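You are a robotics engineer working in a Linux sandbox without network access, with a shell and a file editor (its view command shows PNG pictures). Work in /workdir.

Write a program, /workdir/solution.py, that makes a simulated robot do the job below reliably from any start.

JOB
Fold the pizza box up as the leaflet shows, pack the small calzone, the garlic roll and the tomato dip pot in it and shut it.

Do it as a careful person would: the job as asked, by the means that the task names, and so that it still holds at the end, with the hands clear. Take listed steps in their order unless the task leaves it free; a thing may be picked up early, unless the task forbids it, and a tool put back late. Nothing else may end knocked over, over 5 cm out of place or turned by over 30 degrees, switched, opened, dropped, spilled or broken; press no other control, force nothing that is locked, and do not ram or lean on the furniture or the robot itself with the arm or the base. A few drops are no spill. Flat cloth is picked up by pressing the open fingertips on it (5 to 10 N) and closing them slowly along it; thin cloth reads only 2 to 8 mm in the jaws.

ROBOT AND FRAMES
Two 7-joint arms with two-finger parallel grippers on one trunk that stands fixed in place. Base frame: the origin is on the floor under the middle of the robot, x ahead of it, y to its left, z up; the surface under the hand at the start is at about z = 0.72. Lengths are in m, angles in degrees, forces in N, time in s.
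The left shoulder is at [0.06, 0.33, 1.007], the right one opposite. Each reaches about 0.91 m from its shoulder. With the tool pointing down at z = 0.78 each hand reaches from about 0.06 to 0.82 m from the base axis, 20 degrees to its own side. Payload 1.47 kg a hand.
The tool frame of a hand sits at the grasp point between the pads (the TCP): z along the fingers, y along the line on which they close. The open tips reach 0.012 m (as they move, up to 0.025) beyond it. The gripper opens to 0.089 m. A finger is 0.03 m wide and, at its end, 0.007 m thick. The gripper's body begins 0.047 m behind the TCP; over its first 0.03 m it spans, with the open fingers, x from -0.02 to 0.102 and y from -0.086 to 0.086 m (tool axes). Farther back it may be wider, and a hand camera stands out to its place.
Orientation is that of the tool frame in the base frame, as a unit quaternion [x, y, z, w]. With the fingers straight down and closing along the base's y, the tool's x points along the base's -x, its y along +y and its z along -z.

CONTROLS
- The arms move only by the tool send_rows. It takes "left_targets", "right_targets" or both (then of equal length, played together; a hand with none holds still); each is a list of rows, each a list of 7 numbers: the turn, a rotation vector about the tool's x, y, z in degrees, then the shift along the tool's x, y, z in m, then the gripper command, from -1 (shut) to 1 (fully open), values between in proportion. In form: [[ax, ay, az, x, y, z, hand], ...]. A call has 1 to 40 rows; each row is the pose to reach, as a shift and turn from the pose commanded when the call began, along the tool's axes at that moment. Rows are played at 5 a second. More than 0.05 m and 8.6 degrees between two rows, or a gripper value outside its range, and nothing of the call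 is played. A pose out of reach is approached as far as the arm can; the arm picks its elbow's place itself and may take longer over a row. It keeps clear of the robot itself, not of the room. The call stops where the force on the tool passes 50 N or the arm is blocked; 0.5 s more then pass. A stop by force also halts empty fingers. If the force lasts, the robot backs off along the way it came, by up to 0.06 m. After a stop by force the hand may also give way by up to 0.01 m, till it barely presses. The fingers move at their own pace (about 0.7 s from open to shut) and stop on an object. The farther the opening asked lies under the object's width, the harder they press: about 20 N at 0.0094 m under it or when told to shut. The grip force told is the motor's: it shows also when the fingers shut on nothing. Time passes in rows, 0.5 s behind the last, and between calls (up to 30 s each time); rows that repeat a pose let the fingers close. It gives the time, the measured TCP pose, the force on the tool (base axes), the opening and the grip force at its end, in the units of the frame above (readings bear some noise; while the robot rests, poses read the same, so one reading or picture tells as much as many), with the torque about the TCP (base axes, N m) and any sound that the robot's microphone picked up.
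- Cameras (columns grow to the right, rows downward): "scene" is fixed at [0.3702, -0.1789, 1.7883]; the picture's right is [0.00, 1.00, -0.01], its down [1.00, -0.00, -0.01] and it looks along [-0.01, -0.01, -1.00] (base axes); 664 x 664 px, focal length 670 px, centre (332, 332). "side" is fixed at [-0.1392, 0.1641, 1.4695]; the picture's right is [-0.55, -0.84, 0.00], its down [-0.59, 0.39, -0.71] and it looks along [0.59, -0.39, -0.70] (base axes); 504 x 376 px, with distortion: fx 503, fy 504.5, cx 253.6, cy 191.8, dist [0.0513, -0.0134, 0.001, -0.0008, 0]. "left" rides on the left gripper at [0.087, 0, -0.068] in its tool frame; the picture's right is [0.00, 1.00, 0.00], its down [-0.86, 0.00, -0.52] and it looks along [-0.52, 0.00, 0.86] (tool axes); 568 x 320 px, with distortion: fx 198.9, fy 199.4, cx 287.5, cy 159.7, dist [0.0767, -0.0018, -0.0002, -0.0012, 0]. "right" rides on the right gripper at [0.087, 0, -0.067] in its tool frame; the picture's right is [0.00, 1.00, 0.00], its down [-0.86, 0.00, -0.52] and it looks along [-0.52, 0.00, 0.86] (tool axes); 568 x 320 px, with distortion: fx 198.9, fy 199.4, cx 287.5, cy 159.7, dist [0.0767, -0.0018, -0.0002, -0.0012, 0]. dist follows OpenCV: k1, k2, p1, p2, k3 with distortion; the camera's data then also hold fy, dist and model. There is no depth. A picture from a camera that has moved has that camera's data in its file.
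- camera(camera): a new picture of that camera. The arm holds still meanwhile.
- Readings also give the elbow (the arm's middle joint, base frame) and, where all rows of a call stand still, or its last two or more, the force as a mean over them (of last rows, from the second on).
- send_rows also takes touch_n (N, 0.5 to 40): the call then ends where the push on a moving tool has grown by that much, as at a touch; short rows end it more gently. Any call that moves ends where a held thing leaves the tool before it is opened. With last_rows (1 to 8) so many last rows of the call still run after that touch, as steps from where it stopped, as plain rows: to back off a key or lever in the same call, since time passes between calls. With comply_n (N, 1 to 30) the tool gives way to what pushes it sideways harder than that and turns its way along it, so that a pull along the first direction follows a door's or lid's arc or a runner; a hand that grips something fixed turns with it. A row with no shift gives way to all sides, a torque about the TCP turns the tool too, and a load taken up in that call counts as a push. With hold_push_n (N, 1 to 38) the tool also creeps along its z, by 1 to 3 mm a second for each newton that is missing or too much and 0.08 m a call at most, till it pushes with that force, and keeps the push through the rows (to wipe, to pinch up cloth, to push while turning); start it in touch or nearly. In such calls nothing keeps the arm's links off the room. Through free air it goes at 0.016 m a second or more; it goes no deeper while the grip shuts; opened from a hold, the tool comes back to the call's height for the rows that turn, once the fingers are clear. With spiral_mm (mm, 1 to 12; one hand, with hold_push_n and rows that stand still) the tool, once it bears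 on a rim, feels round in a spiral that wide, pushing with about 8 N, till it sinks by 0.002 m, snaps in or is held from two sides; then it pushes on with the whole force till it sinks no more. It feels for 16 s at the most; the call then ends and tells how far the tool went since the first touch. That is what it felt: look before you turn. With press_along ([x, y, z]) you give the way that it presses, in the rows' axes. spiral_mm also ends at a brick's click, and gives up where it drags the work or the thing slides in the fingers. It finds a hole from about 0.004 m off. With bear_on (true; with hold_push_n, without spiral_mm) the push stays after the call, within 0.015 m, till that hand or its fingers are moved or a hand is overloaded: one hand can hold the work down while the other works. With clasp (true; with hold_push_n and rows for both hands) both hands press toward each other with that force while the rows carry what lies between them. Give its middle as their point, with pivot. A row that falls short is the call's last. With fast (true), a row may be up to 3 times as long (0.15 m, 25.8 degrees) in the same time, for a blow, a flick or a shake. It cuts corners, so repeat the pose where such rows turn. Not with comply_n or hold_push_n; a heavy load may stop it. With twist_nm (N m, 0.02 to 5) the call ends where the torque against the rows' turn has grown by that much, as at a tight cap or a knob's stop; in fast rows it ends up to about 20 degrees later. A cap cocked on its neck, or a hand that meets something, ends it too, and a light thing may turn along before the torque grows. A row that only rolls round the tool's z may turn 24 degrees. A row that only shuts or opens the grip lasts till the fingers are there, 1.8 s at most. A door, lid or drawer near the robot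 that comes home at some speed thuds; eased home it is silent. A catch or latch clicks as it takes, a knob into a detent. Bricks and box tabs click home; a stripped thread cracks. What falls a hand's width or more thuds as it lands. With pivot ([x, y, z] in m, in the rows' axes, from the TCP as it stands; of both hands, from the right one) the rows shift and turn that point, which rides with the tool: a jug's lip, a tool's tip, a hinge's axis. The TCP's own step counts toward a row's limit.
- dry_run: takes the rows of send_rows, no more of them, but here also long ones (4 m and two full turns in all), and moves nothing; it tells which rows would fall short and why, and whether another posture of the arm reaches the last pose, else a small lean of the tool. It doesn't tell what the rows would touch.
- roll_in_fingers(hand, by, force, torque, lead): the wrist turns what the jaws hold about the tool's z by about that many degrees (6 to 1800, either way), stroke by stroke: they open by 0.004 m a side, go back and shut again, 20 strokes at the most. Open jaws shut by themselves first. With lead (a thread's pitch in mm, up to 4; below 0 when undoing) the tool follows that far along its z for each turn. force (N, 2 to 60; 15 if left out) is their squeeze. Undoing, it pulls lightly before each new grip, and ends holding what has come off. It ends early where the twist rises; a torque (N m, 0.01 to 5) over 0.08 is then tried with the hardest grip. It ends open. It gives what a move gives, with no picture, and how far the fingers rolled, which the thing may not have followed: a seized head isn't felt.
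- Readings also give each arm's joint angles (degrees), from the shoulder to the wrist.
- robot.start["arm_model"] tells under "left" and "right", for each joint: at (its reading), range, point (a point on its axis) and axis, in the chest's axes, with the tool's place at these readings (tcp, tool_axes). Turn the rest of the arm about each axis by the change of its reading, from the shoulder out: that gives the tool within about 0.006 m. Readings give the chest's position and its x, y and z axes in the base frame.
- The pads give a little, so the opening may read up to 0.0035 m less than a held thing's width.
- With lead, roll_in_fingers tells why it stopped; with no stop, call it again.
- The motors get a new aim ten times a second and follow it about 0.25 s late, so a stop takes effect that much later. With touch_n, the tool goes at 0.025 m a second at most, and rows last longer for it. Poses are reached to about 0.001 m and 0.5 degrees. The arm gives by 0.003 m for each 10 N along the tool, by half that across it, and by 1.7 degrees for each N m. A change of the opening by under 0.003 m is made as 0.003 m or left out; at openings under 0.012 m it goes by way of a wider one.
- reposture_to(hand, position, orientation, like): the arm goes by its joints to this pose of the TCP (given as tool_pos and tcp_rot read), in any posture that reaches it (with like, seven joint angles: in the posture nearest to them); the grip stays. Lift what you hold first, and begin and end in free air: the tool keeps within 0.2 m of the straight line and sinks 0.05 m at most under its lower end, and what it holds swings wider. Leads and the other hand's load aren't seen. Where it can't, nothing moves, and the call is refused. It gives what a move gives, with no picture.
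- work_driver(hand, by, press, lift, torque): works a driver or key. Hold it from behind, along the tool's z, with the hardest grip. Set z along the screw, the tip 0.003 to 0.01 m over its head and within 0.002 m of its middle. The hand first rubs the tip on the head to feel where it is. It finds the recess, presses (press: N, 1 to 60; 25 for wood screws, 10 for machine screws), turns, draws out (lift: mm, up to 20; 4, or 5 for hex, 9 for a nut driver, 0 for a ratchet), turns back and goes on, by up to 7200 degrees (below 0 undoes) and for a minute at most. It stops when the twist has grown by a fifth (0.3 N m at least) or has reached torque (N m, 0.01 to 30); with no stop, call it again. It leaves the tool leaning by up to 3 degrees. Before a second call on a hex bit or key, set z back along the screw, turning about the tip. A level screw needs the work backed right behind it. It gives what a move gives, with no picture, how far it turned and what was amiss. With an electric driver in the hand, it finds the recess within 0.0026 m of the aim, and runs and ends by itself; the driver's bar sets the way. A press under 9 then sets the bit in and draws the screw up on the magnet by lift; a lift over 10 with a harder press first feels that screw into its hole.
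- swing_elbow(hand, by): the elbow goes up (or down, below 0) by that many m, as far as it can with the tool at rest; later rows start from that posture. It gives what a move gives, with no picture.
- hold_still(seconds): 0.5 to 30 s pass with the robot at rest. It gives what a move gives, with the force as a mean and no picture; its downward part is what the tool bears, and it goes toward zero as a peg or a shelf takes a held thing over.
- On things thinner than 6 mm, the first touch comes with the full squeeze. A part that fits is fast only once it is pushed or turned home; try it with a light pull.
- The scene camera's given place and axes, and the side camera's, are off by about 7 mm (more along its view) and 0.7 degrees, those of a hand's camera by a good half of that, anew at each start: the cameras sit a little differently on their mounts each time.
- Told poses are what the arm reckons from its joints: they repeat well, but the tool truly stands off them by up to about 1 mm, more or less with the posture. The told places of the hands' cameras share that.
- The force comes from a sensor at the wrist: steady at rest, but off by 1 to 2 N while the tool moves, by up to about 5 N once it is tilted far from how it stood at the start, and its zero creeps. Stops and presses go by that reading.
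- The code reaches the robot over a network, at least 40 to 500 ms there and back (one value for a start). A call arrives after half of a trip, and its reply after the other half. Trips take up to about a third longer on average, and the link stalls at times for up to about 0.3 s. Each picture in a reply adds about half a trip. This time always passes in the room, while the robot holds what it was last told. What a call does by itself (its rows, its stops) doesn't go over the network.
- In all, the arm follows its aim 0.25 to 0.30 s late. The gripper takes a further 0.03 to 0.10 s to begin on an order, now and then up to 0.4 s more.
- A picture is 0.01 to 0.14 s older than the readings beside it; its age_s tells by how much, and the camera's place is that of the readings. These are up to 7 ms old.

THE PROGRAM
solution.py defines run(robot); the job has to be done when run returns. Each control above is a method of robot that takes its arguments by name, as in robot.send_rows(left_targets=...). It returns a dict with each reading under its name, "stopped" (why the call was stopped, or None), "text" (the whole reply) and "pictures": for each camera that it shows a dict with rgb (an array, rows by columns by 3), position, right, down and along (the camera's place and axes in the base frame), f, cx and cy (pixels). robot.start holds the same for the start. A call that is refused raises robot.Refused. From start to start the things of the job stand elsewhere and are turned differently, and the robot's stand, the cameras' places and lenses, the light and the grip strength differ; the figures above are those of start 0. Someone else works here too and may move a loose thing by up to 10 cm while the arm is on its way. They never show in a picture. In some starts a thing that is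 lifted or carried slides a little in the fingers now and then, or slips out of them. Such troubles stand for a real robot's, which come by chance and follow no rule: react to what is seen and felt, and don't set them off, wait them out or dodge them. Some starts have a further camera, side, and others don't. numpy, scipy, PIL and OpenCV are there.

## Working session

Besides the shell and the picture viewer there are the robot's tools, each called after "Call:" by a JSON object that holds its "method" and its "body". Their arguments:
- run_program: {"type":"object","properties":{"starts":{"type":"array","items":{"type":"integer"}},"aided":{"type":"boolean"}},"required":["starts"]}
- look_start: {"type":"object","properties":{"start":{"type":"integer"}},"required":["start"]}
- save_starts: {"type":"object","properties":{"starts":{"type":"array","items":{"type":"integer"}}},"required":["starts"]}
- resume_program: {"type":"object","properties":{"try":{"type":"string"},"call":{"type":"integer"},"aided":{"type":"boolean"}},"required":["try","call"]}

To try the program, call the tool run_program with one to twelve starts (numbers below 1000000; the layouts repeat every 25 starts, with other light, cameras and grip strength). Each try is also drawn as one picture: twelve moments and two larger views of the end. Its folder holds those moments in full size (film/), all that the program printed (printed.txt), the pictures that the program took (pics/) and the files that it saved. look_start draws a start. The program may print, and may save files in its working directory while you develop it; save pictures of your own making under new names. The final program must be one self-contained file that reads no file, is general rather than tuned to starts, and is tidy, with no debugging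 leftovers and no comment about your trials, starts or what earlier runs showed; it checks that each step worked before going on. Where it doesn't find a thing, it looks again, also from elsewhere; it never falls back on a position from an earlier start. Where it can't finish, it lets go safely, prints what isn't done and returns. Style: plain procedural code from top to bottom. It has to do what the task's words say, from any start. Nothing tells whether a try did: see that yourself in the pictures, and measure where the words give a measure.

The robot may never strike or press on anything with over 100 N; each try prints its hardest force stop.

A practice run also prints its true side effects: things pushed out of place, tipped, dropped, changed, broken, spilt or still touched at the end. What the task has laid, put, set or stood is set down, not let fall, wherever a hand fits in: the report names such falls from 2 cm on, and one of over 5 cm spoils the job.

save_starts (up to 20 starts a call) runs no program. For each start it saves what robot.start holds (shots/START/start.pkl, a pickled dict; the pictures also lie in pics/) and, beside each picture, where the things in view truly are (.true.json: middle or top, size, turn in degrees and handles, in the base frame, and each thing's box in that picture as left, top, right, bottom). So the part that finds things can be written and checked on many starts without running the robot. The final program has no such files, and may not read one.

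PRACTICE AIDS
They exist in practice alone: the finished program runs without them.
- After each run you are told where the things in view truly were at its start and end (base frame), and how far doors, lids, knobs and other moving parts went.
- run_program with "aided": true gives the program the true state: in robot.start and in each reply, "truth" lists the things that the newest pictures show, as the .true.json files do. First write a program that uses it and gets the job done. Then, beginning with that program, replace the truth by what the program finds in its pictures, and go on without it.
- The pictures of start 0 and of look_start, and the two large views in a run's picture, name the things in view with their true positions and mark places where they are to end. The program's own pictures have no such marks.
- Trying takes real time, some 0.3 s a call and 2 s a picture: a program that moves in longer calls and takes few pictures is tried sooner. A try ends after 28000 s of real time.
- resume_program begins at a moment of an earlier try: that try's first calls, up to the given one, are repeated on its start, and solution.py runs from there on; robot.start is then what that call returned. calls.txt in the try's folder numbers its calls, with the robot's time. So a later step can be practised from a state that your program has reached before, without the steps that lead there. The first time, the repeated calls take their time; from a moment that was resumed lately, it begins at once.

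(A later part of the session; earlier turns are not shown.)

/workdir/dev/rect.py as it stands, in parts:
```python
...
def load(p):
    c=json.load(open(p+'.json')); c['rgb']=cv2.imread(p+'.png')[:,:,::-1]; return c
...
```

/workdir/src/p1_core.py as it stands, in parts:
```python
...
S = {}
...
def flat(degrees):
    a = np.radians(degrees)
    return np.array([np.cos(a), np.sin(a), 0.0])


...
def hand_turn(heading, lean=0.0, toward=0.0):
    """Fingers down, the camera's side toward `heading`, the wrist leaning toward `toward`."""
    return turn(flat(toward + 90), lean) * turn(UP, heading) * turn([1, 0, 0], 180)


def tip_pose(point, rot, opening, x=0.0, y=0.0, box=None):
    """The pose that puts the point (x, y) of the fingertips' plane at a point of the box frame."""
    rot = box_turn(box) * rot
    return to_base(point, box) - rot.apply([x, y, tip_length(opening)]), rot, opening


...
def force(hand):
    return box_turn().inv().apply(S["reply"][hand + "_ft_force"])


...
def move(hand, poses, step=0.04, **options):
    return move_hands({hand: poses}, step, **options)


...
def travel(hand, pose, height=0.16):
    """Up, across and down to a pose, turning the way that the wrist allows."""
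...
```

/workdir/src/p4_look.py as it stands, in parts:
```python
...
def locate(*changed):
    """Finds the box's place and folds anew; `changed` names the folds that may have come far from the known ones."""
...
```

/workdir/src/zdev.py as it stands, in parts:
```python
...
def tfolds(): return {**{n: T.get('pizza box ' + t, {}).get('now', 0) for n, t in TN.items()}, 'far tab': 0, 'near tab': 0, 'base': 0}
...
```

```bash
cd /workdir/src; cat p6_food.py p7_shut.py p8_run.py; cat zdev.py mk.py; cat ../dev/lg.sh
```

```text
# ---------------------------------------------------------------- the food

# name: (length, place in the box, the hand's heading there)
FOODS = {"calzone": (0.114, (0, -0.042), 0), "garlic roll": (0.054, (0.039, 0.039), -45),
         "dip pot": (0.053, (-0.039, 0.039), 45)}
FOOD_WIDTH = 0.054
FOOD_HEIGHT = 0.032
BOARD_HEIGHT = 0.012
CELL = 0.002


def food_colour(view, grid, name):
    """Where a view shows the baked food's gold or the pot's white lid (0 to 1)."""
    slope = slopes(view, grid)
    rgb, (shade, brightness) = sample(view, slope), view["light"]
    if name == "dip pot":
        white = likeness(view, rgb)[..., WHITE] * (rgb[..., 1] > 1.15 * brightness)
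        return cv2.morphologyEx(white.astype(np.float32), cv2.MORPH_CLOSE, np.ones((5, 5), np.uint8))
    gold = np.clip((tint(rgb)[..., 1] - shade[1] - 0.33) / 0.07, 0, 1) * (rgb[..., 1] > 0.6 * brightness)
    return gold.astype(np.float32)


def food_outline(name, yaw, grown=0.0):
    """A disc, or the calzone's half moon, on a patch of cells."""
    x, y = np.meshgrid(*[np.arange(-40, 41) * CELL] * 2, indexing="ij")
    if name != "calzone":
        return np.hypot(x, y) < FOOD_WIDTH / 2 + grown
    c, s, _ = flat(yaw)
    along, across = c * x + s * y, c * y - s * x + FOOD_WIDTH / 2
    return (np.hypot(along / (FOODS[name][0] / 2 + grown), across / (FOOD_WIDTH + grown)) < 1) & (across > -grown)


def spot_food(view, name, around, reach, support):
    """The best match for a food within `reach` of a point: (score, x, y, turn)."""
    xs, ys = (middle + np.arange(-reach - 0.08, reach + 0.08, CELL) for middle in around)
    colour = food_colour(view, table_grid(xs, ys, support + FOOD_HEIGHT * (1 if name == "dip pot" else 0.45)), name)
    best = -1.0, 0, 0, 0
    for yaw in range(0, 360, 4) if name == "calzone" else [0]:
        inside, ring = food_outline(name, yaw), food_outline(name, yaw, 0.011) & ~food_outline(name, yaw, 0.003)
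        scores = cv2.matchTemplate(colour, (inside / inside.sum() - 1.3 * ring / ring.sum()).astype(np.float32),
                                   cv2.TM_CCORR)
        scores = cv2.GaussianBlur(scores, (0, 0), 1)
        i, j = np.unravel_index(scores.argmax(), scores.shape)
        best = max(best, (float(scores[i, j]), xs[i + 40], ys[j + 40], yaw))
    return best


def in_box(place, margin=0.0):
    return np.abs(to_box([*place[:2], 0])[:2]).max() < 0.1 - margin


def support_under(view, place):
    """The height of what a food stands on: the box's floor, the table or the serving board."""
    if in_box(place):
        return CARD
    ring = np.array([[[*place[:2], TABLE_Z] + flat(a) * r for a in range(0, 360, 10)] for r in (0.036, 0.042)])
    return 0.0 if likeness(view, sample(view, slopes(view, ring)))[..., TABLE].mean() > 0.6 else BOARD_HEIGHT


def look_down_at(place, height=0.17):
    """Takes a picture with the left hand's camera from nearly straight above a place."""
    travel("left", (np.array([place[0] - 0.035, place[1], TABLE_Z + height]), hand_turn(0), FULL_OPEN))
    return look("left")[0]


def find_food(name):
    """Finds a food from above, wherever it lies. Notes its (x, y, turn, height of its support)."""
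    x, y = S["box"][:2]
    for place in ([x + 0.05, y + 0.25], [x + 0.2, y + 0.2], [x - 0.08, y + 0.22], [x + 0.05, y + 0.36], [x, y + 0.03]):
        rough = spot_food(look_down_at(place, 0.28), name, place, 0.2, BOARD_HEIGHT)
        if rough[0] > 0.45:
            view = look_down_at(rough[1:3])
            support = support_under(view, spot_food(view, name, rough[1:3], 0.11, BOARD_HEIGHT)[1:3])
            score, *found = spot_food(view, name, rough[1:3], 0.11, support)
            if score > 0.55:
                S["food"][name] = np.array([*found, support])
                return
    raise Trouble(f"the {name} was not found")


def grip_heading(name):
    """The heading that takes the calzone across its width, and a round thing where the fingers have most room."""
    x, y, yaw, _ = S["food"][name]
    if name == "calzone":
        return wrap(2 * yaw) / 2
    walls = [to_base(flat(a) * 0.103 / np.abs(flat(a)).max())[:2] for a in range(0, 360, 5)]
    others = [place[:2] + flat(place[2])[:2] * along * (FOODS[other][0] - FOOD_WIDTH) / 2
              for other, place in S["food"].items() if other != name for along in (-1, 0, 1)]
    def room(heading):
        fingers = [[x, y] + flat(heading + 90)[:2] * side for side in (-0.048, 0.048)]
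        gaps = [np.linalg.norm(f - p) - r for f in fingers for points, r in ((walls, 0.01), (others, 0.027))
                for p in points]
        return min(*gaps, 0.045) - 0.00005 * abs(heading)
    return max(range(-90, 90, 10), key=room)


def food_pose(place, z, heading, opening):
    """Once the jaws are at the food's width, their tips are at height z."""
    return np.array([*place[:2], TABLE_Z + z + tip_length(FOOD_WIDTH)]), hand_turn(heading), opening


def grip_gently():
    """Tries ever narrower openings until the food is held with a few newtons."""
    for opening in np.arange(FOOD_WIDTH + 0.003, FOOD_WIDTH - 0.016, -0.0008):
        move("left", [shifted("left", np.zeros(3), width) for width in (opening + 0.004, opening, opening)])
        if S["reply"]["left_finger_force"] > 3:
            return True
    return False


def pick_up(name):
    for _ in range(4):
        place, heading = S["food"][name], grip_heading(name)
        travel("left", food_pose(place, max(place[3] + FOOD_HEIGHT + 0.012, 0.058), heading, FULL_OPEN), 0.12)
        score, *found = spot_food(look("left")[0], name, place[:2], 0.11, place[3])
        if score > 0.45 and np.linalg.norm(found[:2] - place[:2]) < 0.012:
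            break
        find_food(name)
    else:
        raise Trouble(f"the {name} is not where it was seen")
    if move("left", [food_pose(place, place[3] + 0.003, heading, FULL_OPEN)], 0.005, touch_n=4):
        raise Trouble(f"a finger met something beside the {name}")
    if not grip_gently():
        raise Trouble(f"the {name} is not in the fingers")
    S["carrying"] = True
    move("left", [food_pose(place, 0.068, heading, S["left"][2])], 0.008)


def set_down(z):
    """Lowers the food until it stands, then opens the fingers."""
    move("left", [shifted("left", UP * (z - tip_place("left")[2]))], 0.003, touch_n=3)
    S["carrying"] = False
    move("left", [shifted("left", np.zeros(3), FOOD_WIDTH + 0.012)] * 3)
    move("left", [shifted("left", UP * 0.05)], 0.01)


def pack(name):
    _, spot, heading = FOODS[name]
    for attempt in range(5):
        find_food(name)
        if np.linalg.norm(to_box([*S["food"][name][:2], 0])[:2] - spot) < 0.014:
            return
        try:
            locate()
            pick_up(name)
            for _ in range(2):
                locate()
                move("left", [food_pose(to_base([*spot, 0]), 0.068, heading + S["box"][2], S["left"][2])], 0.012)
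            if S["reply"]["left_finger_force"] < 1:
                raise Trouble(f"the {name} has slipped out")
            set_down(CARD + 0.002)
        except Trouble as trouble:
            print("Starting the step again:", trouble)
            if S["carrying"] and S["reply"]["left_finger_force"] > 1:
                set_down(0.002)
            S["carrying"] = False
            move("left", [shifted("left", np.zeros(3), FOOD_WIDTH + 0.012)] * 2)
    raise Trouble(f"the {name} could not be packed")


def pack_food():
    for name in FOODS:
        find_food(name)
    for name in FOODS:
        pack(name)


# ---------------------------------------------------------------- shutting the box


def guide_pose(y, z, lean):
    """The left fingertips' corners before the front wall, the hand leaning away from the lid."""
    return tip_pose([0, y, z], hand_turn(90, lean, 90), 0.05, x=-HALF_FINGER)


def lid_pose(angle, outside=0.0015):
    """The right hand's leading fingertip near the lid's free edge."""
    return tip_pose(lid_place(angle, 0.175, outside), hand_turn(0, 22, -90), 0.08, y=-0.047)


def straddle_pose(slope, y):
    """One finger behind the back wall at y, the other on the lid, which stands `slope` above level."""
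    ahead, above, _ = flat(22) * 0.08
    z = 0.051 + (ahead - 0.0015) * np.tan(np.radians(slope)) - above
    return tip_pose([0, y, z], hand_turn(0, 22, -90), 0.08, y=0.04)


def bring_lid_over():
    """The left hand stops the box from sliding while the right one pushes the lid nearly down."""
    first = min(S["folds"]["back"] + S["folds"]["lid"], 110)
    travel("left", guide_pose(0.16, 0.09, 40), 0.14)
    pos, rot, opening = lid_pose(first)
    travel("right", (pos + box_turn().apply([0, -0.07, 0]), rot, opening), 0.28)
    locate()
    move("left", [guide_pose(0.13, 0.043, 40), guide_pose(0.11, 0.043, 40)], 0.01)
    move("right", [lid_pose(a) for a in np.arange(first - 8, 113, 3)], 0.012)
    move("right", [straddle_pose(*place) for place in (
        (58, -0.135), (50, -0.125), (42, -0.118), (34, -0.114), (26, -0.113), (20, -0.113), (15, -0.113))], 0.004)
    S["folds"].update(back=90, lid=75)
    locate()
    move("right", [straddle_pose(15, -0.107)], 0.002)


def tuck_flap():
    """The left hand pushes the flap in behind the front wall while the right one lowers the lid."""
    move("left", [guide_pose(0.135, 0.045, 40), guide_pose(0.15, 0.054, 10)], 0.01)
    move("left", [guide_pose(0.125, 0.054, 10), guide_pose(0.09, 0.054, 10)], 0.003)
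    move("right", [straddle_pose(slope, -0.107) for slope in range(14, 5, -1)])
    move("left", [guide_pose(0.11, 0.057, 10), guide_pose(0.16, 0.08, 10)], 0.005)
    move("right", [straddle_pose(slope, -0.107) for slope in range(5, -2, -1)])
    dwell(5)
    move("right", [shifted("right", [0, -0.01, 0.02]), shifted("right", [0, -0.02, 0.1])], 0.005)


def shut_lid():
    for _ in range(3):
        try:
            bring_lid_over()
            tuck_flap()
            withdraw()
            dwell(10)
            S["folds"].update(back=89, lid=90, flap=88)
            locate("lid", "back")
        except Trouble as trouble:
            recover(trouble, "back", "lid", "flap")
        if S["folds"]["back"] + S["folds"]["lid"] > 175:
            return
    raise Trouble("the lid does not stay shut")


# ---------------------------------------------------------------- the job


def begin(robot):
    S.update(robot=robot, reply=robot.start, carrying=False, locked=False, food={}, release={}, box=np.zeros(3),
             folds={name: 0.0 for name in PANELS}, mount={camera: np.zeros(6) for camera in ("scene", *SIDE)})
    for hand in SIDE:
        S[hand] = (*measured(hand), robot.start[hand + "_width"])


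def find_box():
    survey()
    choose_place()
    for hand in SIDE:
        stand_by(hand)


def fold_side_walls():
    fold_flap("near wall")
    fold_flap("far wall")


def fold_ears():
    for name in EARS:
        fold_ear(name)


def raise_front_wall():
    fold_flap("front")


def fold_lid_edges():
    S["home"], S["lane"] = max(S["edge"] + 0.12, 0.438), min(S["board"] - 0.135, S["wall"] + 0.66)
    for name in ("far wing", "near wing", "flap"):
        fold_flap(name)


STEPS = [(find_box, "find the box"), (fold_side_walls, "fold the side walls up"), (fold_ears, "fold the ears in"),
         (raise_front_wall, "fold the front wall up"), (lock_front_wall, "roll the inner wall into its slots"),
         (fold_lid_edges, "fold the lid's wings and flap up"), (raise_lid, "raise the back wall and the lid"),
         (pack_food, "pack the food"), (shut_lid, "shut the lid")]


def run(robot):
    begin(robot)
    for number, (step, _) in enumerate(STEPS):
        try:
            step()
        except (Trouble, robot.Refused) as trouble:
            print(f"Stopped: {trouble}. Not done:", "; ".join(what for _, what in STEPS[number:]))
            return
    print("The box is folded, packed and shut.")


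# ======== development overlay
import pickle, sys, traceback, time
from scipy.optimize import least_squares
np.set_printoptions(precision=4, suppress=True, linewidth=200)
T = {}; LAST = {}; D = {'call': 0, 'seen': set(), 'shots': [], 'elbow': 0, 'fmax': 0, 'err': [0, 0, 0]}; LOG = open('log.txt', 'w')
TN = {'front': 'front wall', 'top': 'wall top', 'inner': 'inner wall', 'back': 'back wall', 'lid': 'lid', 'flap': 'lid flap'}
for a, b in (('far', 'left'), ('near', 'right')):
    TN.update({a + ' wall': b + ' side', a + ' front ear': b + ' front ear', a + ' back ear': b + ' back ear', a + ' wing': b + ' lid wing'})
PIV = {'front': (0, .1066), 'back': (0, -.1065), 'far wall': (.1015, 0), 'near wall': (-.1015, 0), 'top': (0, .1547), 'inner': (0, .1613), 'lid': (0, -.1545), 'flap': (0, -.358)}
def log(*a): print(D['call'], *a, file=LOG, flush=True)
def short(n): return ''.join(w[0] for w in n.split()) if ' ' in n else n
def tfolds(): return {**{n: T.get('pizza box ' + t, {}).get('now', 0) for n, t in TN.items()}, 'far tab': 0, 'near tab': 0, 'base': 0}
def angles():
    f = tfolds(); ch = [n for n in f if abs(f[n] - LAST.get(n, 0)) > .9]; LAST.update({n: f[n] for n in ch})
    return ' '.join(f'{short(n)}={f[n]:.0f}' for n in ch)
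def tbox():
    folds = tfolds(); b = T['pizza box']; box = np.array([*b['centre'][:2], wrap(b['yaw'] - 180)])
    use = [n for n in PIV if 'pizza box ' + TN[n] in D['seen']]; w = 1 if 'pizza box' in D['seen'] else .001
    def res(p):
        fr = panel_frames(p, folds); r = [w * (p[2] - box[2]) * .001, *(w * (p[:2] - box[:2]))]
        for n in use: r += list((fr[n][0] @ [*PIV[n], .0015] + fr[n][1] - T['pizza box ' + TN[n]]['pivot'])[:2])
        return np.array(r) * 1000
    return least_squares(res, box, x_scale=[.001, .001, .1]).x
def caller():
    st = [f for f in traceback.extract_stack()[:-2] if f.name not in ('call', 'move', 'move_hands', 'dwell', '<listcomp>')]
    return st[-2].name + '>' + st[-1].name
class Spy:
    def __init__(self, robot): self.r = robot; self.start = robot.start; self.Refused = robot.Refused; self.note(robot.start)
    def note(self, r):
        for x in r.get('truth') or []: T[x['name']] = x; D['seen'].add(x['name'])
    def __getattr__(self, name):
        def call(**k):
            D['call'] += 1
            if name != 'camera': D['seen'] = set()
            r = getattr(self.r, name)(**k)
            if name != 'hold_still': self.note(r)
            if name == 'camera':
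                p = r['pictures'][k['camera']]
                D['shots'].append(dict(name=k['camera'], call=D['call'], pic={**p, 'rgb': cv2.imencode('.jpg', np.ascontiguousarray(p['rgb']), [1, 97, cv2.IMWRITE_JPEG_SAMPLING_FACTOR, cv2.IMWRITE_JPEG_SAMPLING_FACTOR_444])[1]},
                                       reply={a: b for a, b in S['reply'].items() if a not in ('pictures', 'text', 'truth', 'arm_model')}))
                return r
            if name == 'dry_run': return r
            old, S['reply'] = S['reply'], r; s = ''
            for h in SIDE:
                F = force(h); D['fmax'] = max(D['fmax'], np.linalg.norm(F))
                if h + '_targets' in k or k.get('hand') == h or abs(F).max() > 4:
                    s += f" {h[0]}{'*' if h + '_targets' in k else ''}{(tip_place(h) * 1000).round(1)} F{F.round(1)} w{r[h + '_width'] * 1000:.1f}" + (f" g{r[h + '_finger_force']:.1f}" if r[h + '_finger_force'] > .3 else '')
                    if 'travel' in caller(): s += f" j{np.round(r[h + '_joint angles']).astype(int)}"
            S['reply'] = old; D['elbow'] = min(D['elbow'], r['right_elbow'][1])
            log(caller(), s, angles())
            for l in r['text'].split('\n'):
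                if not l.startswith(('stops so far', 'time_s', 'left_', 'right_', 'chest', 'left joints', 'right joints', 'truth', 'taken')) and 'changed by as much' not in l: log('   !', l[:230])
            return r
        return call
def state(): return {k: v for k, v in S.items() if k not in ('robot', 'reply')}
_locate, _fit, _survey = locate, fit_box, survey
def fit_box(*a, **k):
    r = _fit(*a, **k); D['fits'].append(round(float(r[0]), 2)); return r
def judged(fn, tag):
    def inner(*a):
        before = pickle.dumps(state()); D['shots'] = []; D['fits'] = []; t = time.process_time()
        try: return fn(*a)
        finally:
            rec = dict(args=a, before=pickle.loads(before), after=state(), shots=D['shots'], T=dict(T), seen=set(D['seen']))
            s = ''
            if 'pizza box' in T:
                tb, tf = tbox(), tfolds(); e = (S['box'] - tb) * [1000, 1000, 1]; rec.update(box=tb, folds=tf)
                s = f'err{e.round(1)} ' + ' '.join(f'{short(n)}:{S["folds"][n]:.0f}/{tf[n]:.0f}' for n in TN if abs(S['folds'][n] - tf[n]) > 2.5 or n in a)
                D['err'] = np.maximum(D['err'], abs(e))
            else: s = ' '.join(f'{short(n)}:{S["folds"][n]:.0f}' for n in a)
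            log('  ' + tag, S['box'].round(3), D['fits'], s, f'{time.process_time() - t:.1f}s')
            pickle.dump(rec, open(f"L{D['call']:04d}.pkl", 'wb'))
    return inner
locate, survey = judged(_locate, 'LOCATE'), judged(_survey, 'SURVEY')
def staged(step):
    def inner():
        pickle.dump(dict(S=state(), call=D['call'], T=T), open(f'state_{step.__name__}.pkl', 'wb')); log('=====', step.__name__)
        D.update(elbow=0, fmax=0, err=[0, 0, 0]); n = D['call']
        try: step()
        finally:
            ch = tfolds() if T else S['folds']
            print(f"{n} {step.__name__[-10:]} {S['box'].round(2)} e{np.round(D['err'], 1)} el{D['elbow'] - S.get('wall', 0):.2f}",
                  ' '.join(f'{short(k)}={ch[k]:.0f}' for k in TN if abs(ch[k] - D.get('shown', {}).get(k, 0)) > 2)); D['shown'] = dict(ch)
    return inner
_begin = begin
def begin(robot):
    global STEPS
    spy = Spy(robot); _begin(spy)
    names = [s.__name__ for s, _ in STEPS]
    if RESUME:
        st = pickle.loads(RESUME); S.update(st['S']); D['call'] = st['call']; T.update({**st['T'], **T}); D['shown'] = tfolds()
    STEPS = [(staged(s), w) for s, w in STEPS[names.index(FIRST) if FIRST else 0: names.index(LASTSTEP) + 1 if LASTSTEP else None]]
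_spot = spot_food
def spot_food(view, name, around, reach, support):
    r = _spot(view, name, around, reach, support); s = ''
    t = T.get({'calzone': 'small calzone', 'dip pot': 'tomato dip pot'}.get(name, name))
    if t: s = f"err{((np.array(r[1:3]) - t['centre'][:2]) * 1000).round(0)} z{t['centre'][2] - TABLE_Z:.3f} yaw{t['yaw']} tilt{t.get('tilt')}"
    log('  SPOT', name, f'{r[0]:.2f}', np.round(r[1:], 3), support, s)
    if D['shots']: pickle.dump(dict(name=name, around=around, reach=reach, support=support, shot=D['shots'][-1], S=state(), T=dict(T)), open(f"F{D['call']:04d}.pkl", 'wb'))
    return r
#!/usr/bin/env python3
"""mk.py [dev [to=STEP] [from=RUN:STEP]]"""
import sys,glob,pickle,os
os.chdir('/workdir/src')
s=''.join(open(f).read() for f in sorted(glob.glob('p[0-9]*.py')))
if 'dev' in sys.argv:
    o=dict(a.split('=') for a in sys.argv if '=' in a); res=first=None
    if 'from' in o:
        run,first=o['from'].split(':'); res=open(f'/workdir/runs/{run}/state_{first}.pkl','rb').read(); print('resume',run,'call',pickle.loads(res)['call'])
    s+=open('zdev.py').read()+f"RESUME={res!r}\nFIRST={first!r}\nLASTSTEP={o.get('to')!r}\n"
    if 'extra' in o: s+=open(o['extra']).read()
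open('/workdir/solution.py','w').write(s); compile(s,'s','exec'); print(len(s.split('\n')),'lines')
#!/bin/bash
# lg.sh RUN FROM TO [grep -v pattern]
awk -v a=$2 -v b=$3 '$1>=a && $1<=b' /workdir/runs/$1*/log.txt | grep -vE "${4:-press_to}" | sed -E 's/ (l|r)\[[^]]*\] F(\[[^]]*\]) w0.0 g[0-9.]*/ H\2/; s/ w0.0 g[0-9.]*//; s/\[ +/[/g; s/ +/ /g; s/^([0-9]+) [a-z_<>]*>/\1 /' | cut -c1-${W:-170}
```

```bash
cd /workdir; W=150 dev/lg.sh 049 345 372; echo; W=150 dev/lg.sh 050 326 420 | head -50; ls runs/050*; ls src
```

```text
345 roll_inner_wall l*[-0.3 65.6 8.9] F[1.8 -4.3 3.2] H[-2.5 4.4 37.1] 
346 roll_inner_wall l*[-0.7 66.7 9.3] F[1.3 -6.3 2.7] H[-2.5 4.3 37.4] front=90 top=97 inner=61
347 roll_inner_wall l*[-1. 68. 9.4] F[2.5 -9.9 1. ] H[-2.6 4.3 37.4] inner=62
348 roll_inner_wall l*[-1. 68.5 10.1] F[3.8 -14.1 0.2] H[-2.9 4.4 37.4] 
349 roll_inner_wall l*[-2. 69.3 10.9] F[3.2 -16.5 0.5] H[-2.5 5.2 37.5] top=96
350 roll_inner_wall l*[-2.6 70.6 11.8] F[2.2 -18.5 0.9] H[-2.5 6. 37.6] inner=64
351 roll_inner_wall l*[-3.2 71.7 12.7] F[2.2 -20.1 0. ] H[-2.1 7.1 37.3] top=94 inner=66
352 roll_inner_wall l*[-4. 74.1 13.2] F[0.9 -20.6 1.8] H[-1.7 9.6 37.9] top=93 inner=68
353 roll_inner_wall l*[-4.2 77.3 14. ] F[-0.2 -18.8 4. ] H[-1.4 10.4 37.2] front=89 top=86 inner=77
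354 roll_inner_wall l*[-4.3 79.4 13.9] F[1. -21.7 2.6] H[-1.2 10.7 37.4] top=82 inner=85
355 roll_inner_wall l*[-4.3 81.5 14.1] F[-0.3 -21.9 2.8] H[-1.3 11.7 37.3] top=77 inner=92
356 roll_inner_wall l*[-4.2 84.9 14.5] F[-0.7 -21. 3.6] H[-0.6 12.7 36.9] top=72 inner=101
357 roll_inner_wall l*[-4.5 88.1 14.3] F[-0. -22.3 2.5] H[-0.9 12.7 37.4] front=90 top=70 inner=108
358 roll_inner_wall l*[-4.6 88.7 14.2] F[1.1 -26.6 2. ] H[-0.8 13.5 37.2] 
359 roll_inner_wall H[1.1 -25.1 2.8] r[-0.5 -50.7 10.2] F[-0.1 14.5 36.7] 
360 roll_inner_wall l*[-0.8 62.9 4.1] F[0.1 0.5 0.3] r*[-0.2 -53.5 10.2] F[-0.9 9.8 30. ] w0.0 g14.1 inner=109
361 rise l*[-0.2 62.7 76.6] F[0.1 0.8 0.6] H[-0.8 9.5 30.1] 
362 let_go r*[0. -56.9 13.6] F[-0.4 0.5 0.7] 
363 rise r*[0.4 -57.6 98.4] F[-0.5 -0.3 0.2] 
364 rise r*[0.2 -56.7 139.9] F[-0.7 0.2 0.8] j[54 -27 -66 148 6 48 -102] 
365 travel r*[39.9 -219.8 199.6] F[-0.2 0.2 0.5] j[13 -12 -30 132 -7 58 -12] 
366 rise l*[-0.2 62.9 134.6] F[-0.1 0.6 0. ] j[61 33 -7 86 5 61 142] 
367 travel l*[0.3 59.8 170.5] F[0.2 0.7 0.1] j[38 33 24 82 -14 67 -27] 
370 LOCATE [0.409 -0.239 -0. ] [0.93] err[-0. 0.1 -0. ] front:90/90 top:80/70 inner:99/109 2.3s
371 travel l*[39.8 219.9 200.2] F[0.1 0.8 0. ] j[33 11 10 107 -2 62 43] 
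371 ===== fold_lid_edges
372 travel l*[0.2 101.7 80.2] F[0.2 0.6 0.8] w40.0 j[43 31 12 99 -8 50 58] 

371 ===== fold_lid_edges
372 travel l*[-0.1 102.4 69.8] F[0.2 0.5 0.4] w60.5 j[34 34 22 99 -16 50 -27] front=90 top=70 inner=109 fw=90 ffe=90 fbe=89 nw=90 nfe=90 nbe=88
375 LOCATE [0.409 -0.239 0.004] [0.9] err[0. -0.2 -0. ] top:81/70 inner:99/109 0.5s
376 fold_lid_edges l*[-0.2 102.2 57.3] F[0.1 0.5 0.2] w60.5 
377 fold_lid_edges l*[-0.3 102.3 54.1] F[-0.1 0.4 0.1] w60.5 
378 69.5 109.0
379 fold_lid_edges l*[-0.2 102. 52.9] F[0.1 0.4 2.4] w60.5 g0.5 
380 69.6 108.9
381 fold_lid_edges l*[-0.2 102. 52.7] F[-0.3 0.5 5.2] w60.5 g0.4 
382 69.7 108.7
383 fold_lid_edges l*[0.1 102. 52.6] F[-1. 2. 8.4] w61.3 g1.9 
384 69.7 108.6
385 fold_lid_edges l*[0.3 101.9 52.6] F[-1.8 3.1 10.4] w61.6 g3.0 
386 69.8 108.5
387 fold_lid_edges l*[0.6 101.9 52.3] F[-2.5 4.5 14. ] w62.4 g4.1 
388 69.8 108.4
389 fold_lid_edges l*[0.5 101.7 52.5] F[-2.9 5.8 17.2] w63.7 g6.0 
390 69.8 108.4
391 fold_lid_edges l*[0.8 101.2 52.4] F[-3.8 6.5 19.1] w64.0 g6.3 
392 69.1 109.0
393 fold_lid_edges l*[0.7 101. 52. ] F[-4.1 8.5 22.6] w64.8 g8.6 
394 69.1 108.9
395 fold_lid_edges l[0.7 100.9 52. ] F[-4. 7.1 22.3] w64.8 g8.7 
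396 fold_lid_edges l*[0.3 102.2 62. ] F[0.3 0.6 0.3] w60.5 inner=108
396 ! stopped in row 7 (left hand): the held thing left the tool; the commanded pose is now the measured one
397 fold_lid_edges l*[0.2 102.5 70.1] F[0.2 0.5 0. ] w60.5 
398 70.1 107.6
399 fold_lid_edges 
401 70.1 107.6
L0375.pkl
calls.txt
film
film.png
log.txt
pics
printed.txt
solution.py
state_fold_lid_edges.pkl
mk.py
p1_core.py
p2_model.py
p3_vis.py
p4_look.py
p5_fold.py
p6_food.py
p7_shut.py
p8_run.py
zdev.py
```

```bash
cd /workdir; python3 - <<'E'
import pickle,glob
for r in ['048_start0','049_start0','050_start0']:
    for f in sorted(glob.glob(f'runs/{r}/state_*.pkl')):
        if 'lid_edges' in f or 'raise_lid' in f or 'pack' in f:
            T=pickle.load(open(f,'rb'))['T']
            print(f,[ (k[10:],T[k]['now']) for k in T if any(w in k for w in ('front','top','inner','side'))])
T=pickle.load(open('runs/049_start0/state_fold_lid_edges.pkl','rb'))['T']
for k in T:
    if any(w in k for w in ('front wall','top','inner')) or k=='pizza box': print(T[k])
print(list(T))
E
grep -n "click" runs/0*/printed.txt runs/0*/log.txt | head
```

```text
runs/030_start0/printed.txt:27:   ! heard: click, click
runs/048_start0/log.txt:283:342    ! heard: click, clickTraceback (most recent call last):
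  File "<stdin>", line 6, in <module>
KeyError: 'now'
```

```bash
cd /workdir; python3 - <<'E'
import pickle,glob
for r in ['048_start0','049_start0','050_start0']:
    for f in sorted(glob.glob(f'runs/{r}/state_*.pkl')):
        if 'lid_edges' in f or 'raise_lid' in f or 'pack' in f:
            T=pickle.load(open(f,'rb'))['T']
            print(f,[ (k[10:],T[k].get('now')) for k in T if any(w in k for w in ('front','top','inner','side'))])
T=pickle.load(open('runs/049_start0/state_fold_lid_edges.pkl','rb'))['T']
for k in T:
    if any(w in k for w in ('front wall','top','inner')) or k=='pizza box': print(T[k])
print(list(T))
E
W=150 dev/lg.sh 048 318 345; head -32 runs/030_start0/printed.txt | cut -c1-220
```

```text
runs/048_start0/state_fold_lid_edges.pkl [('inside', None), ('left side', 90.0), ('left front ear', 89.6), ('inner wall', 98.6), ('wall top', 80.4), ('front wall', 89.5), ('right front ear', 89.6), ('right side', 90.0)]
runs/049_start0/state_fold_lid_edges.pkl [('inside', None), ('left side', 90.0), ('left front ear', 89.6), ('inner wall', 109.0), ('wall top', 69.5), ('front wall', 89.8), ('right front ear', 89.6), ('right side', 90.1)]
runs/049_start0/state_pack_food.pkl [('inside', None), ('left side', 89.9), ('left front ear', 89.6), ('inner wall', 101.7), ('wall top', 77.3), ('front wall', 89.6), ('right front ear', 89.6), ('right side', 90.0)]
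runs/049_start0/state_raise_lid.pkl [('inside', None), ('left side', 89.9), ('left front ear', 89.6), ('inner wall', 101.7), ('wall top', 77.2), ('front wall', 89.6), ('right front ear', 89.6), ('right side', 90.0)]
runs/050_start0/state_fold_lid_edges.pkl [('inside', None), ('wall top', 69.5), ('front wall', 89.8), ('left front ear', 89.6), ('inner wall', 109.0), ('right front ear', 89.6), ('left side', 90.0), ('right side', 90.1)]
{'name': 'pizza box', 'centre': [0.409, -0.239, 0.721], 'size': [0.203, 0.213, 0.003], 'yaw': 180.0, 'tilt': 0, 'foot_top_z': [0.72, 0.723]}
{'name': 'pizza box inner wall', 'centre': [0.409, -0.139, 0.748], 'handles': [[0.409, -0.14, 0.733]], 'moves': 'turns', 'axis': [1.0, 0.0, 0.0], 'pivot': [0.409, -0.138, 0.772], 'now': 109.0, 'shut_open': [90.0, 0.0]}
{'name': 'pizza box wall top', 'centre': [0.409, -0.135, 0.771], 'moves': 'turns', 'axis': [1.0, 0.0, 0.0], 'pivot': [0.409, -0.132, 0.77], 'now': 69.5, 'shut_open': [90.0, 0.0]}
{'name': 'pizza box front wall', 'centre': [0.409, -0.132, 0.746], 'moves': 'turns', 'axis': [1.0, 0.0, 0.0], 'pivot': [0.409, -0.132, 0.721], 'now': 89.8, 'shut_open': [90.0, 0.0]}
['pizza box', 'small calzone', 'pizza box inside', 'garlic roll', 'tomato dip pot', 'pizza box left side', 'serving board', 'box leaflet', 'pizza box left back ear', 'pizza box left front ear', 'pizza box inner wall', 'pizza box back wall', 'pizza box wall top', 'pizza box front wall', 'pizza box right front ear', 'pizza box left lid wing', 'folded red t-shirt', 'pizza box right side', 'pizza box right back ear', 'pizza box lid', 'pizza box right lid wing', 'pizza box lid flap']
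320 LOCATE [0.406 -0.233 0.064] [0.85] err[-0.7 0.1 0.1] front:91/90 top:122/80 inner:57/99 ffe:95/90 3.2s
320 ===== fold_lid_edges
321 travel l*[-1 130 70] F[0. 0.6 0.4] j[47 27 5 107 -3 46 53] 
322 travel r*[0 -221 70] F[-0.5 0.6 0.1] j[11 -4 -31 149 -4 34 -17] 
325 LOCATE [0.407 -0.233 -0.175] [0.78] err[0.5 0.7 -0.2] front:92/90 top:122/80 inner:57/99 ffe:96/90 0.4s
326 slide_blank l*[0 131 5] F[0.1 0.5 0. ] r*[0 -220 4] F[-0.2 0.3 0.8] w0.0 g14.8 
327 slide_blank l*[5 223 0] F[-1.2 -5.8 11.1] r*[5 -121 3] F[0.1 -3.1 10.3] w0.0 g14.1 
328 slide_blank l*[3 230 63] F[0.1 0.6 0.2] r*[2 -120 70] F[-0.7 0.3 0.1] w0.0 g15.2 
329 rise l*[1 150 124] F[-0.3 0.7 0.3] j[39 10 5 122 -1 48 44] 
330 travel l*[40 221 200] F[0.3 0.5 0.2] j[33 2 1 119 0 60 34] 
331 rise r*[1 -199 130] F[-0.1 0.2 0.5] j[20 -17 -23 149 -9 46 4] 
332 travel r*[40 -220 200] F[-0.2 0.6 0.5] j[19 -15 -24 135 -7 59 0] 
335 LOCATE [0.416 -0.166 -0.531] [0.91] err[0.1 0.3 -0. ] top:120/80 inner:56/99 ffe:102/90 nfe:86/90 0.5s
336 travel l*[0 130 70] F[0.3 0.5 0.3] j[40 20 6 118 -3 42 47] 
337 travel r*[0 -220 70] F[-0.4 0.2 0.3] j[18 -5 -27 151 -5 34 -4] 
340 LOCATE [0.417 -0.166 -0.738] [0.7, 0.7] err[1. 0.6 -0.2] top:119/80 inner:57/99 ffe:99/90 nfe:86/90 3.0s
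341 slide_blank l*[0 130 5] F[-0. 0.7 0.2] r*[0 -221 5] F[-0.7 0.4 0.1] w0.0 g15.5 
342 slide_blank l*[-9 199 0] F[0.1 -6.5 9.8] r*[-3 -146 3] F[0.3 -4.3 10.5] w0.0 g14.4 
342 ! heard: click, click
343 slide_blank l*[-11 206 64] F[-0. 0.5 0.2] r*[-5 -145 70] F[-0.2 0.3 0.6] w0.0 g15.2 
344 rise l*[-2 145 125] F[0.1 0.6 0. ] j[33 4 7 129 0 47 40] 
345 travel l*[40 220 200] F[0.2 0.6 0.2] j[27 -3 2 124 0 59 28] 
box [ 0.389 -0.246 -0.135] frontwall=50 innerwall=1 Lbackear=89 Lfrontear=89 Lside=86 Rbackear=89 Rfrontear=88 Rside=88 walltop=1
hold [  1. -58.  10.] F[-0.4  3.1 36.6] w0.0 
10 [ -0. 108.  92.] F[1.2 1.3 1.5] w0.0 frontwall=82 innerwall=10 walltop=14
105 [ 0. 70. 49.] F[-0.3  2.6  4.9] w0.0 frontwall=91 innerwall=16 Lfrontear=94 Lside=88 Rfrontear=91 walltop=79
120 [ 1. 60. 39.] F[ 1.5 -0.7  4.3] w0.0 Lside=90 Rside=90 walltop=94
135 [ 2. 56. 28.] F[ 2.1 -2.1  4.9] w0.0 innerwall=28 Lfrontear=93 Rfrontear=90 walltop=98
150 [-0. 60. 14.] F[ 1.  -2.   3.8] w0.0 innerwall=48 Lfrontear=92
165 [-1. 66.  9.] F[ 0.1 -4.8  3.3] w0.0 innerwall=58 Lfrontear=91
push [-1. 68.  9.] F[ 0.5 -6.7  3. ] w0.0 frontwall=89 innerwall=62 Lfrontear=90 walltop=97
push [-1. 68.  9.] F[  2.1 -10.7   0.3] w0.0 
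push [-1. 69. 10.] F[  2.8 -15.1   0. ] w0.0 innerwall=63
push [-2. 70. 11.] F[  1.4 -17.2   0.6] w0.0 walltop=96
push [-2. 73. 12.] F[  0.6 -14.9   3.2] w0.0 innerwall=65 walltop=95
push [-3. 74. 12.] F[  0.8 -19.    2.2] w0.0 
push [-3. 76. 13.] F[  1.2 -20.5   1.2] w0.0 innerwall=68 walltop=93
push [-3. 79. 14.] F[ -0.2 -18.3   4. ] w0.0 innerwall=77 walltop=86
push [-4. 81. 14.] F[  1.3 -21.8   2.9] w0.0 innerwall=84 walltop=82
push [-3. 82. 15.] F[  0.1 -22.7   3.5] w0.0 innerwall=89 walltop=79
push [-4. 85. 15.] F[  0.1 -23.5   2.9] w0.0 innerwall=96 walltop=74
push [-4. 88. 15.] F[  0.6 -24.2   3.2] w0.0 innerwall=104 walltop=71
push [-4. 90. 14.] F[  1.1 -26.4   1.8] w0.0 frontwall=90 innerwall=108
push [-5. 92. 14.] F[  0.6 -27.7   1.7] w0.0 
push [-5. 94. 14.] F[  0.6 -30.4   0.3] w0.0 
push [-5. 97. 14.] F[ -0.5 -28.6   2.3] w0.0 walltop=70
hold [ -2. -49.  10.] F[-0.1 18.7 34.2] w0.0 
hold [-5. 98. 14.] F[  0.4 -29.1   1.2] w0.0 
   ! heard: click, click
open [ 0. 59. 84.] F[-0.2  0.2  0.3] w0.0 innerwall=98 walltop=81
box [ 0.388 -0.237 -0.417] 
```

```bash
cd /workdir; tail -22 runs/050_start0/solution.py | cut -c1-200; ls runs/049_start0/pics | head -3; ls runs/049_start0/pics | wc -l; ls start0/pics
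```

```text
_spot = spot_food
def spot_food(view, name, around, reach, support):
    r = _spot(view, name, around, reach, support); s = ''
    t = T.get({'calzone': 'small calzone', 'dip pot': 'tomato dip pot'}.get(name, name))
    if t: s = f"err{((np.array(r[1:3]) - t['centre'][:2]) * 1000).round(0)} z{t['centre'][2] - TABLE_Z:.3f} yaw{t['yaw']} tilt{t.get('tilt')}"
    log('  SPOT', name, f'{r[0]:.2f}', np.round(r[1:], 3), support, s)
    if D['shots']: pickle.dump(dict(name=name, around=around, reach=reach, support=support, shot=D['shots'][-1], S=state(), T=dict(T)), open(f"F{D['call']:04d}.pkl", 'wb'))
    return r
RESUME=b'\x80\x04\x95\xe6\x05\x00\x00\x00\x00\x00\x00}\x94(\x8c\x01S\x94}\x94(\x8c\x08carrying\x94\x89\x8c\x06locked\x94\x88\x8c\x04food\x94}\x94\x8c\x07release\x94}\x94\x8c\x03box\x94\x8c\x16numpy._c
FIRST='fold_lid_edges'
LASTSTEP=None
def fold_lid_edges():
    def at(z): return tip_pose([0, 0.1025, z], hand_turn(-90), 0.06)
    travel('left', at(0.07)); locate()
    move('left', [at(0.057)]*2, 0.01)
    for z in np.arange(0.054, 0.036, -0.002):
        move('left', [at(z)]*3); look('left'); log(angles(), tfolds()['top'], tfolds()['inner'])
        if force('left')[2] > 30: break
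    dwell(4)
    move('left', [at(0.07)]*2, 0.004); look('left'); log(tfolds()['top'], tfolds()['inner'])
    dwell(10); look('left', 'scene'); log(tfolds()['top'], tfolds()['inner'])
STEPS=[(fold_lid_edges,'x')]
000_left.json
000_left.png
000_right.json
440
000_left.json
000_left.png
000_right.json
000_right.png
000_scene.json
000_scene.png
000_side.json
000_side.png
```

```bash
cd /workdir/src; mkdir -p x; cat > x/e1.py <<'E'
def tell(tag):
    f=tfolds(); a=np.cumsum([f['front'],f['top'],f['inner']]); p=np.array([.1066,.0015,0])+.0481*flat(a[0])+.0066*flat(a[1])+.0487*flat(a[2])
    print(tag, f['front'], f['top'], f['inner'], (p[:2]*1000).round(2), force('left').round(0), round(S['reply']['left_width']*1000,1), 'CLICK' if 'click' in S['reply']['text'] else '')
def fold_lid_edges():
    def at(z, w, x=0): return tip_pose([x, 0.103, z], hand_turn(0), 0.04)[:2]+(w,)
    travel('left', at(0.08, .04)); locate(); tell('start')
    move('left', [at(0.007, .04)]*2, 0.02); tell('down')
    move('left', [at(0.007, 0)]*5); tell('pinch')
    move('left', [at(0.007, 0)]*5); tell('pinch')
    move('left', [at(0.007, .04)]*3); tell('open')
    move('left', [at(0.02, .04)]*3)
    move('left', [at(0.02, 0)]*5); tell('pinch')
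    move('left', [at(0.01, 0)]*2, .002); tell('down')
    move('left', [at(0.01, .04)]*3); tell('open')
    move('left', [at(0.08, .04)]); tell('up')
    def at(z): return tip_pose([0, 0.1025, z], hand_turn(-90), 0.0)
    travel('left', at(0.07), .1)
    move('left', [at(0.057)]*2, 0.01)
    for z in np.arange(0.052, 0.03, -0.003):
        move('left', [at(z)]*3); tell('press')
        if force('left')[2] > 33: break
    move('left', [at(0.07)]*2, 0.004); tell('off')
STEPS=[(fold_lid_edges,'x')]
E
./mk.py dev from=049_start0:fold_lid_edges extra=x/e1.py
```

```text
resume 049_start0 call 371
1402 lines
```

Call:
{"method": "resume_program", "body": {"try": "049_start0", "call": 371, "aided": true}}

```text
start 0: the program ran to its end; ended at 598 s after 24 calls; force stops 0; side effects: none; picture: runs/051_start0/film.png
truly, at the start (base frame, m): pizza box middle [0.404, -0.229, 0.721], turned 166.0 degrees; small calzone middle [0.524, 0.097, 0.748], turned -84.0 degrees; pizza box inside top [0.404, -0.231, 0.723], turned 166.0 degrees; garlic roll middle [0.405, 0.086, 0.748], turned 96.0 degrees; tomato dip pot middle [0.323, 0.078, 0.748], turned -84.0 degrees; pizza box left side middle [0.526, -0.26, 0.721], turned to 0.0 degrees (shut 90.0, open 0.0); serving board middle [0.44, 0.089, 0.726], turned -84.0 degrees; box leaflet middle [0.797, -0.219, 0.853], turned -76.0 degrees; pizza box left back ear middle [0.494, -0.387, 0.721], turned to 0.0 degrees (shut 90.0, open 0.0); pizza box left front ear middle [0.559, -0.132, 0.721], turned to -0.0 degrees (shut 90.0, open 0.0); pizza box inner wall middle [0.45, -0.05, 0.721], turned to 0.0 degrees (shut 90.0, open 0.0); pizza box back wall middle [0.372, -0.356, 0.721], turned to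 0.0 degrees (shut 90.0, open 0.0); pizza box wall top middle [0.444, -0.076, 0.721], turned to -0.0 degrees (shut 90.0, open 0.0); pizza box front wall middle [0.437, -0.103, 0.721], turned to -0.0 degrees (shut 90.0, open 0.0); pizza box right front ear middle [0.316, -0.07, 0.721], turned to -0.0 degrees (shut 90.0, open 0.0); pizza box left lid wing middle [0.453, -0.51, 0.721], turned to 0.0 degrees (shut 90.0, open 0.0)
truly, at the end (base frame, m): pizza box middle [0.41, -0.242, 0.722], turned 180.0 degrees; small calzone middle [0.524, 0.097, 0.748], turned -84.0 degrees; pizza box inside top [0.41, -0.243, 0.723], turned 180.0 degrees; garlic roll middle [0.405, 0.086, 0.748], turned 96.0 degrees; tomato dip pot middle [0.323, 0.078, 0.748], turned -84.0 degrees; pizza box wall top middle [0.411, -0.138, 0.77], turned to 90.5 degrees (shut 90.0, open 0.0); pizza box inner wall middle [0.411, -0.142, 0.746], turned to 88.6 degrees (shut 90.0, open 0.0); pizza box front wall middle [0.411, -0.135, 0.746], turned to 89.4 degrees (shut 90.0, open 0.0); pizza box left front ear middle [0.483, -0.138, 0.746], turned to 89.6 degrees (shut 90.0, open 0.0); pizza box right side middle [0.309, -0.241, 0.746], turned to 90.0 degrees (shut 90.0, open 0.0); pizza box left side middle [0.512, -0.242, 0.746], turned to 89.5 degrees (shut 90.0, open 0.0); pizza box lid middle [0.41, -0.498, 0.721], turned to 0.1 degrees (shut 90.0, open 0.0); pizza box left back ear middle [0.485, -0.346, 0.746], turned to 88.5 degrees (shut 90.0, open 0.0); pizza box right back ear middle [0.335, -0.346, 0.746], turned to 87.7 degrees (shut 90.0, open 0.0); pizza box left lid wing middle [0.526, -0.502, 0.722], turned to 0.2 degrees (shut 90.0, open 0.0); pizza box back wall middle [0.41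, -0.372, 0.722], turned to -0.1 degrees (shut 90.0, open 0.0)
truly, parts that move: pizza box left side turns from 90 (shut) to 0 (open) degrees: 0 at the start, 0 to 90 on the way, 89.5 at the end; pizza box left back ear turns from 90 (shut) to 0 (open) degrees: 0 at the start, 0 to 88.6 on the way, 88.5 at the end; pizza box left front ear turns from 90 (shut) to 0 (open) degrees: -0 at the start, -0 to 91 on the way, 89.6 at the end; pizza box inner wall turns from 90 (shut) to 0 (open) degrees: 0 at the start, 0 to 109.7 on the way, 88.6 at the end; pizza box back wall turns from 90 (shut) to 0 (open) degrees: 0 at the start, -0.1 to 0 on the way, -0.1 at the end; pizza box wall top turns from 90 (shut) to 0 (open) degrees: -0 at the start, -0 to 90.5 on the way, 90.5 at the end; pizza box front wall turns from 90 (shut) to 0 (open) degrees: -0 at the start, -0 to 90.7 on the way, 89.4 at the end; pizza box right front ear turns from 90 (shut) to 0 (open) degrees: -0 at the start, -0 to -0 on the way, -0 at the end
start 89.8 69.5 109.0 [99.15  3.25] [0. 1. 0.] 40.0 
down 89.8 69.5 109.0 [99.15  3.25] [0. 1. 0.] 40.0 
pinch 90.0 70.5 109.7 [100.55   3.1 ] [0. 1. 0.] 9.2 
pinch 90.0 70.5 109.6 [100.46   3.1 ] [0. 0. 0.] 9.2 
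open 89.6 74.7 104.2 [99.31  2.7 ] [0. 0. 0.] 40.5 
pinch 89.8 75.8 104.5 [100.46   2.54] [0. 1. 0.] 9.7 
down 89.9 75.9 104.4 [100.46   2.52] [-3.  6. 15.] 9.7 
open 89.6 76.5 102.4 [99.25  2.5 ] [0. 0. 0.] 39.7 
up 89.6 76.5 102.4 [99.25  2.5 ] [0. 1. 0.] 39.7 
press 89.6 77.1 101.9 [99.32  2.43] [ 0. -0.  2.] 0.0 
press 89.5 81.4 97.6 [99.23  1.96] [-1.  2.  5.] 0.0 CLICK
press 90.5 81.5 97.6 [99.3   1.82] [-2.  3. 10.] 0.0 
press 90.6 83.5 95.6 [99.28  1.58] [-3.  5. 14.] 0.0 
press 90.5 86.9 92.3 [99.33  1.2 ] [-3.  4. 18.] 0.0 
press 90.6 87.7 91.4 [99.24  1.09] [-6.  6. 23.] 0.0 
press 90.6 89.0 90.1 [99.24  0.94] [-7.  8. 26.] 0.0 
press 90.7 90.4 88.7 [99.24  0.77] [-8. 11. 32.] 0.0 
off 89.4 90.5 88.6 [99.23  0.93] [0. 1. 0.] 0.0 
371 _lid_edges [ 0.41 -0.24  0.02] e[0.1 0.6 0. ] el0.39 top=90 inner=89
The box is folded, packed and shut.
```

```bash
cd /workdir; grep -n "heard" runs/051_start0/log.txt; grep -B4 -A3 "limit" runs/048_start0/log.txt | cut -c1-230 | head -60
```

```text
17:388    ! heard: click, click
308 lock_front_wall>roll_inner_wall  l*[-4 87 15] F[  1.3 -28.3   2.6] w0.0 g14.6 r[ -1 -54  10] F[-0.1 13.3 37.9] w0.0 g13.8 
309 lock_front_wall>roll_inner_wall  l*[-5 89 15] F[  1.9 -30.8   0.3] w0.0 g13.8 r[ -1 -51  10] F[ 0.6 16.6 37.7] w0.0 g14.5 
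310 lock_front_wall>roll_inner_wall  l[-5 90 15] F[  0.5 -28.4   2.5] w0.0 g14.6 r[ -2 -51  10] F[ 0.7 17.5 37.4] w0.0 g14.1 
311 lock_front_wall>roll_inner_wall  l*[ 1 87  6] F[0.7 0.1 0.4] w0.0 g15.5 top=80 inner=99
311    ! stopped in row 5 (right hand): the force on the tool passed its limit at 50 N (the readings are from after the stop); the commanded pose is now the measured one
312 withdraw>let_go  r*[ -1 -57  13] F[-0.7 -0.5  0.1] w0.0 g15.8 
313 let_go>rise  r*[ -1 -57  97] F[-0.9  0.4  0.1] w0.0 g14.8 
314 withdraw>rise  r*[ -1 -57 200] F[-0.4  0.5  0.4] w0.0 g15.6 
```

```bash
cd /workdir; grep -l "limit" runs/04[5-9]*/log.txt runs/04[5-9]*/printed.txt 2>/dev/null;  grep -B4 -A2 "limit" runs/049_start0/log.txt | cut -c1-230 | head -60
```

```text
runs/048_start0/log.txt
runs/049_start0/log.txt
runs/048_start0/printed.txt
runs/049_start0/printed.txt
17 slide_blank>travel  r*[   0.2 -220.4   70. ] F[-0.4 -0.1  0.6] w0.0 g16.2 j[-27 -14   6 160   3  34  -9] 
20   LOCATE [  0.405  -0.229 -14.418] [0.83] err[ 0.5  0.6 -0.1]  0.4s
21 bring_box>slide_blank  l*[ -0.3 130.6   5.5] F[0.1 0.  0.2] w0.0 g16.4 r*[  -0.3 -219.9    5. ] F[-0.2 -0.5  0.4] w0.0 g16.6 
22 bring_box>slide_blank  l*[ -0.8 130.5   3.2] F[-0.6 -0.1  1.1] w0.0 g14.0 r*[   4.2 -219.6    3.3] F[0.4 0.5 1.3] w0.0 g14.2 
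22    ! stopped in row 9 (right hand): the force on the tool passed its limit at 50 N (the readings are from after the stop); the commanded pose is now the measured one
23 withdraw>rise  l*[ -0. 130. 116.] F[-0.2  0.   0. ] w0.0 g16.8 
24 withdraw>rise  r*[   4.  -218.8  115.9] F[-0.3  0.   0.3] w0.0 g16.7 
--
33 slide_blank>travel  r*[  -0.7 -219.8   69.2] F[ 0.  -0.2  0.6] w0.0 g16.2 j[-25 -13   5 160   2  34  -8] 
36   LOCATE [  0.405  -0.229 -14.242] [0.82] err[ 0.2  0.6 -0.1]  0.4s
37 bring_box>slide_blank  l*[ -0.1 130.2   4.8] F[0.1 0.1 0.4] w0.0 g16.2 r*[  -0.9 -220.3    5.2] F[-0.5  0.2  0.8] w0.0 g16.7 
38 bring_box>slide_blank  l*[ -2.  129.3   3.3] F[-0.5 -0.1  0.6] w0.0 g14.4 r*[  14.7 -220.7    3.4] F[-0.   0.2  1.3] w0.0 g14.3 
38    ! stopped in row 10 (right hand): the force on the tool passed its limit at 50 N (the readings are from after the stop); the commanded pose is now the measured one
39 withdraw>rise  l*[ -3.1 129.9 115.7] F[ 0.  -0.1 -0.5] w0.0 g16.0 
40 withdraw>rise  r*[  13.8 -220.7  115.8] F[-0.   0.2  0.4] w0.0 g16.2 
```

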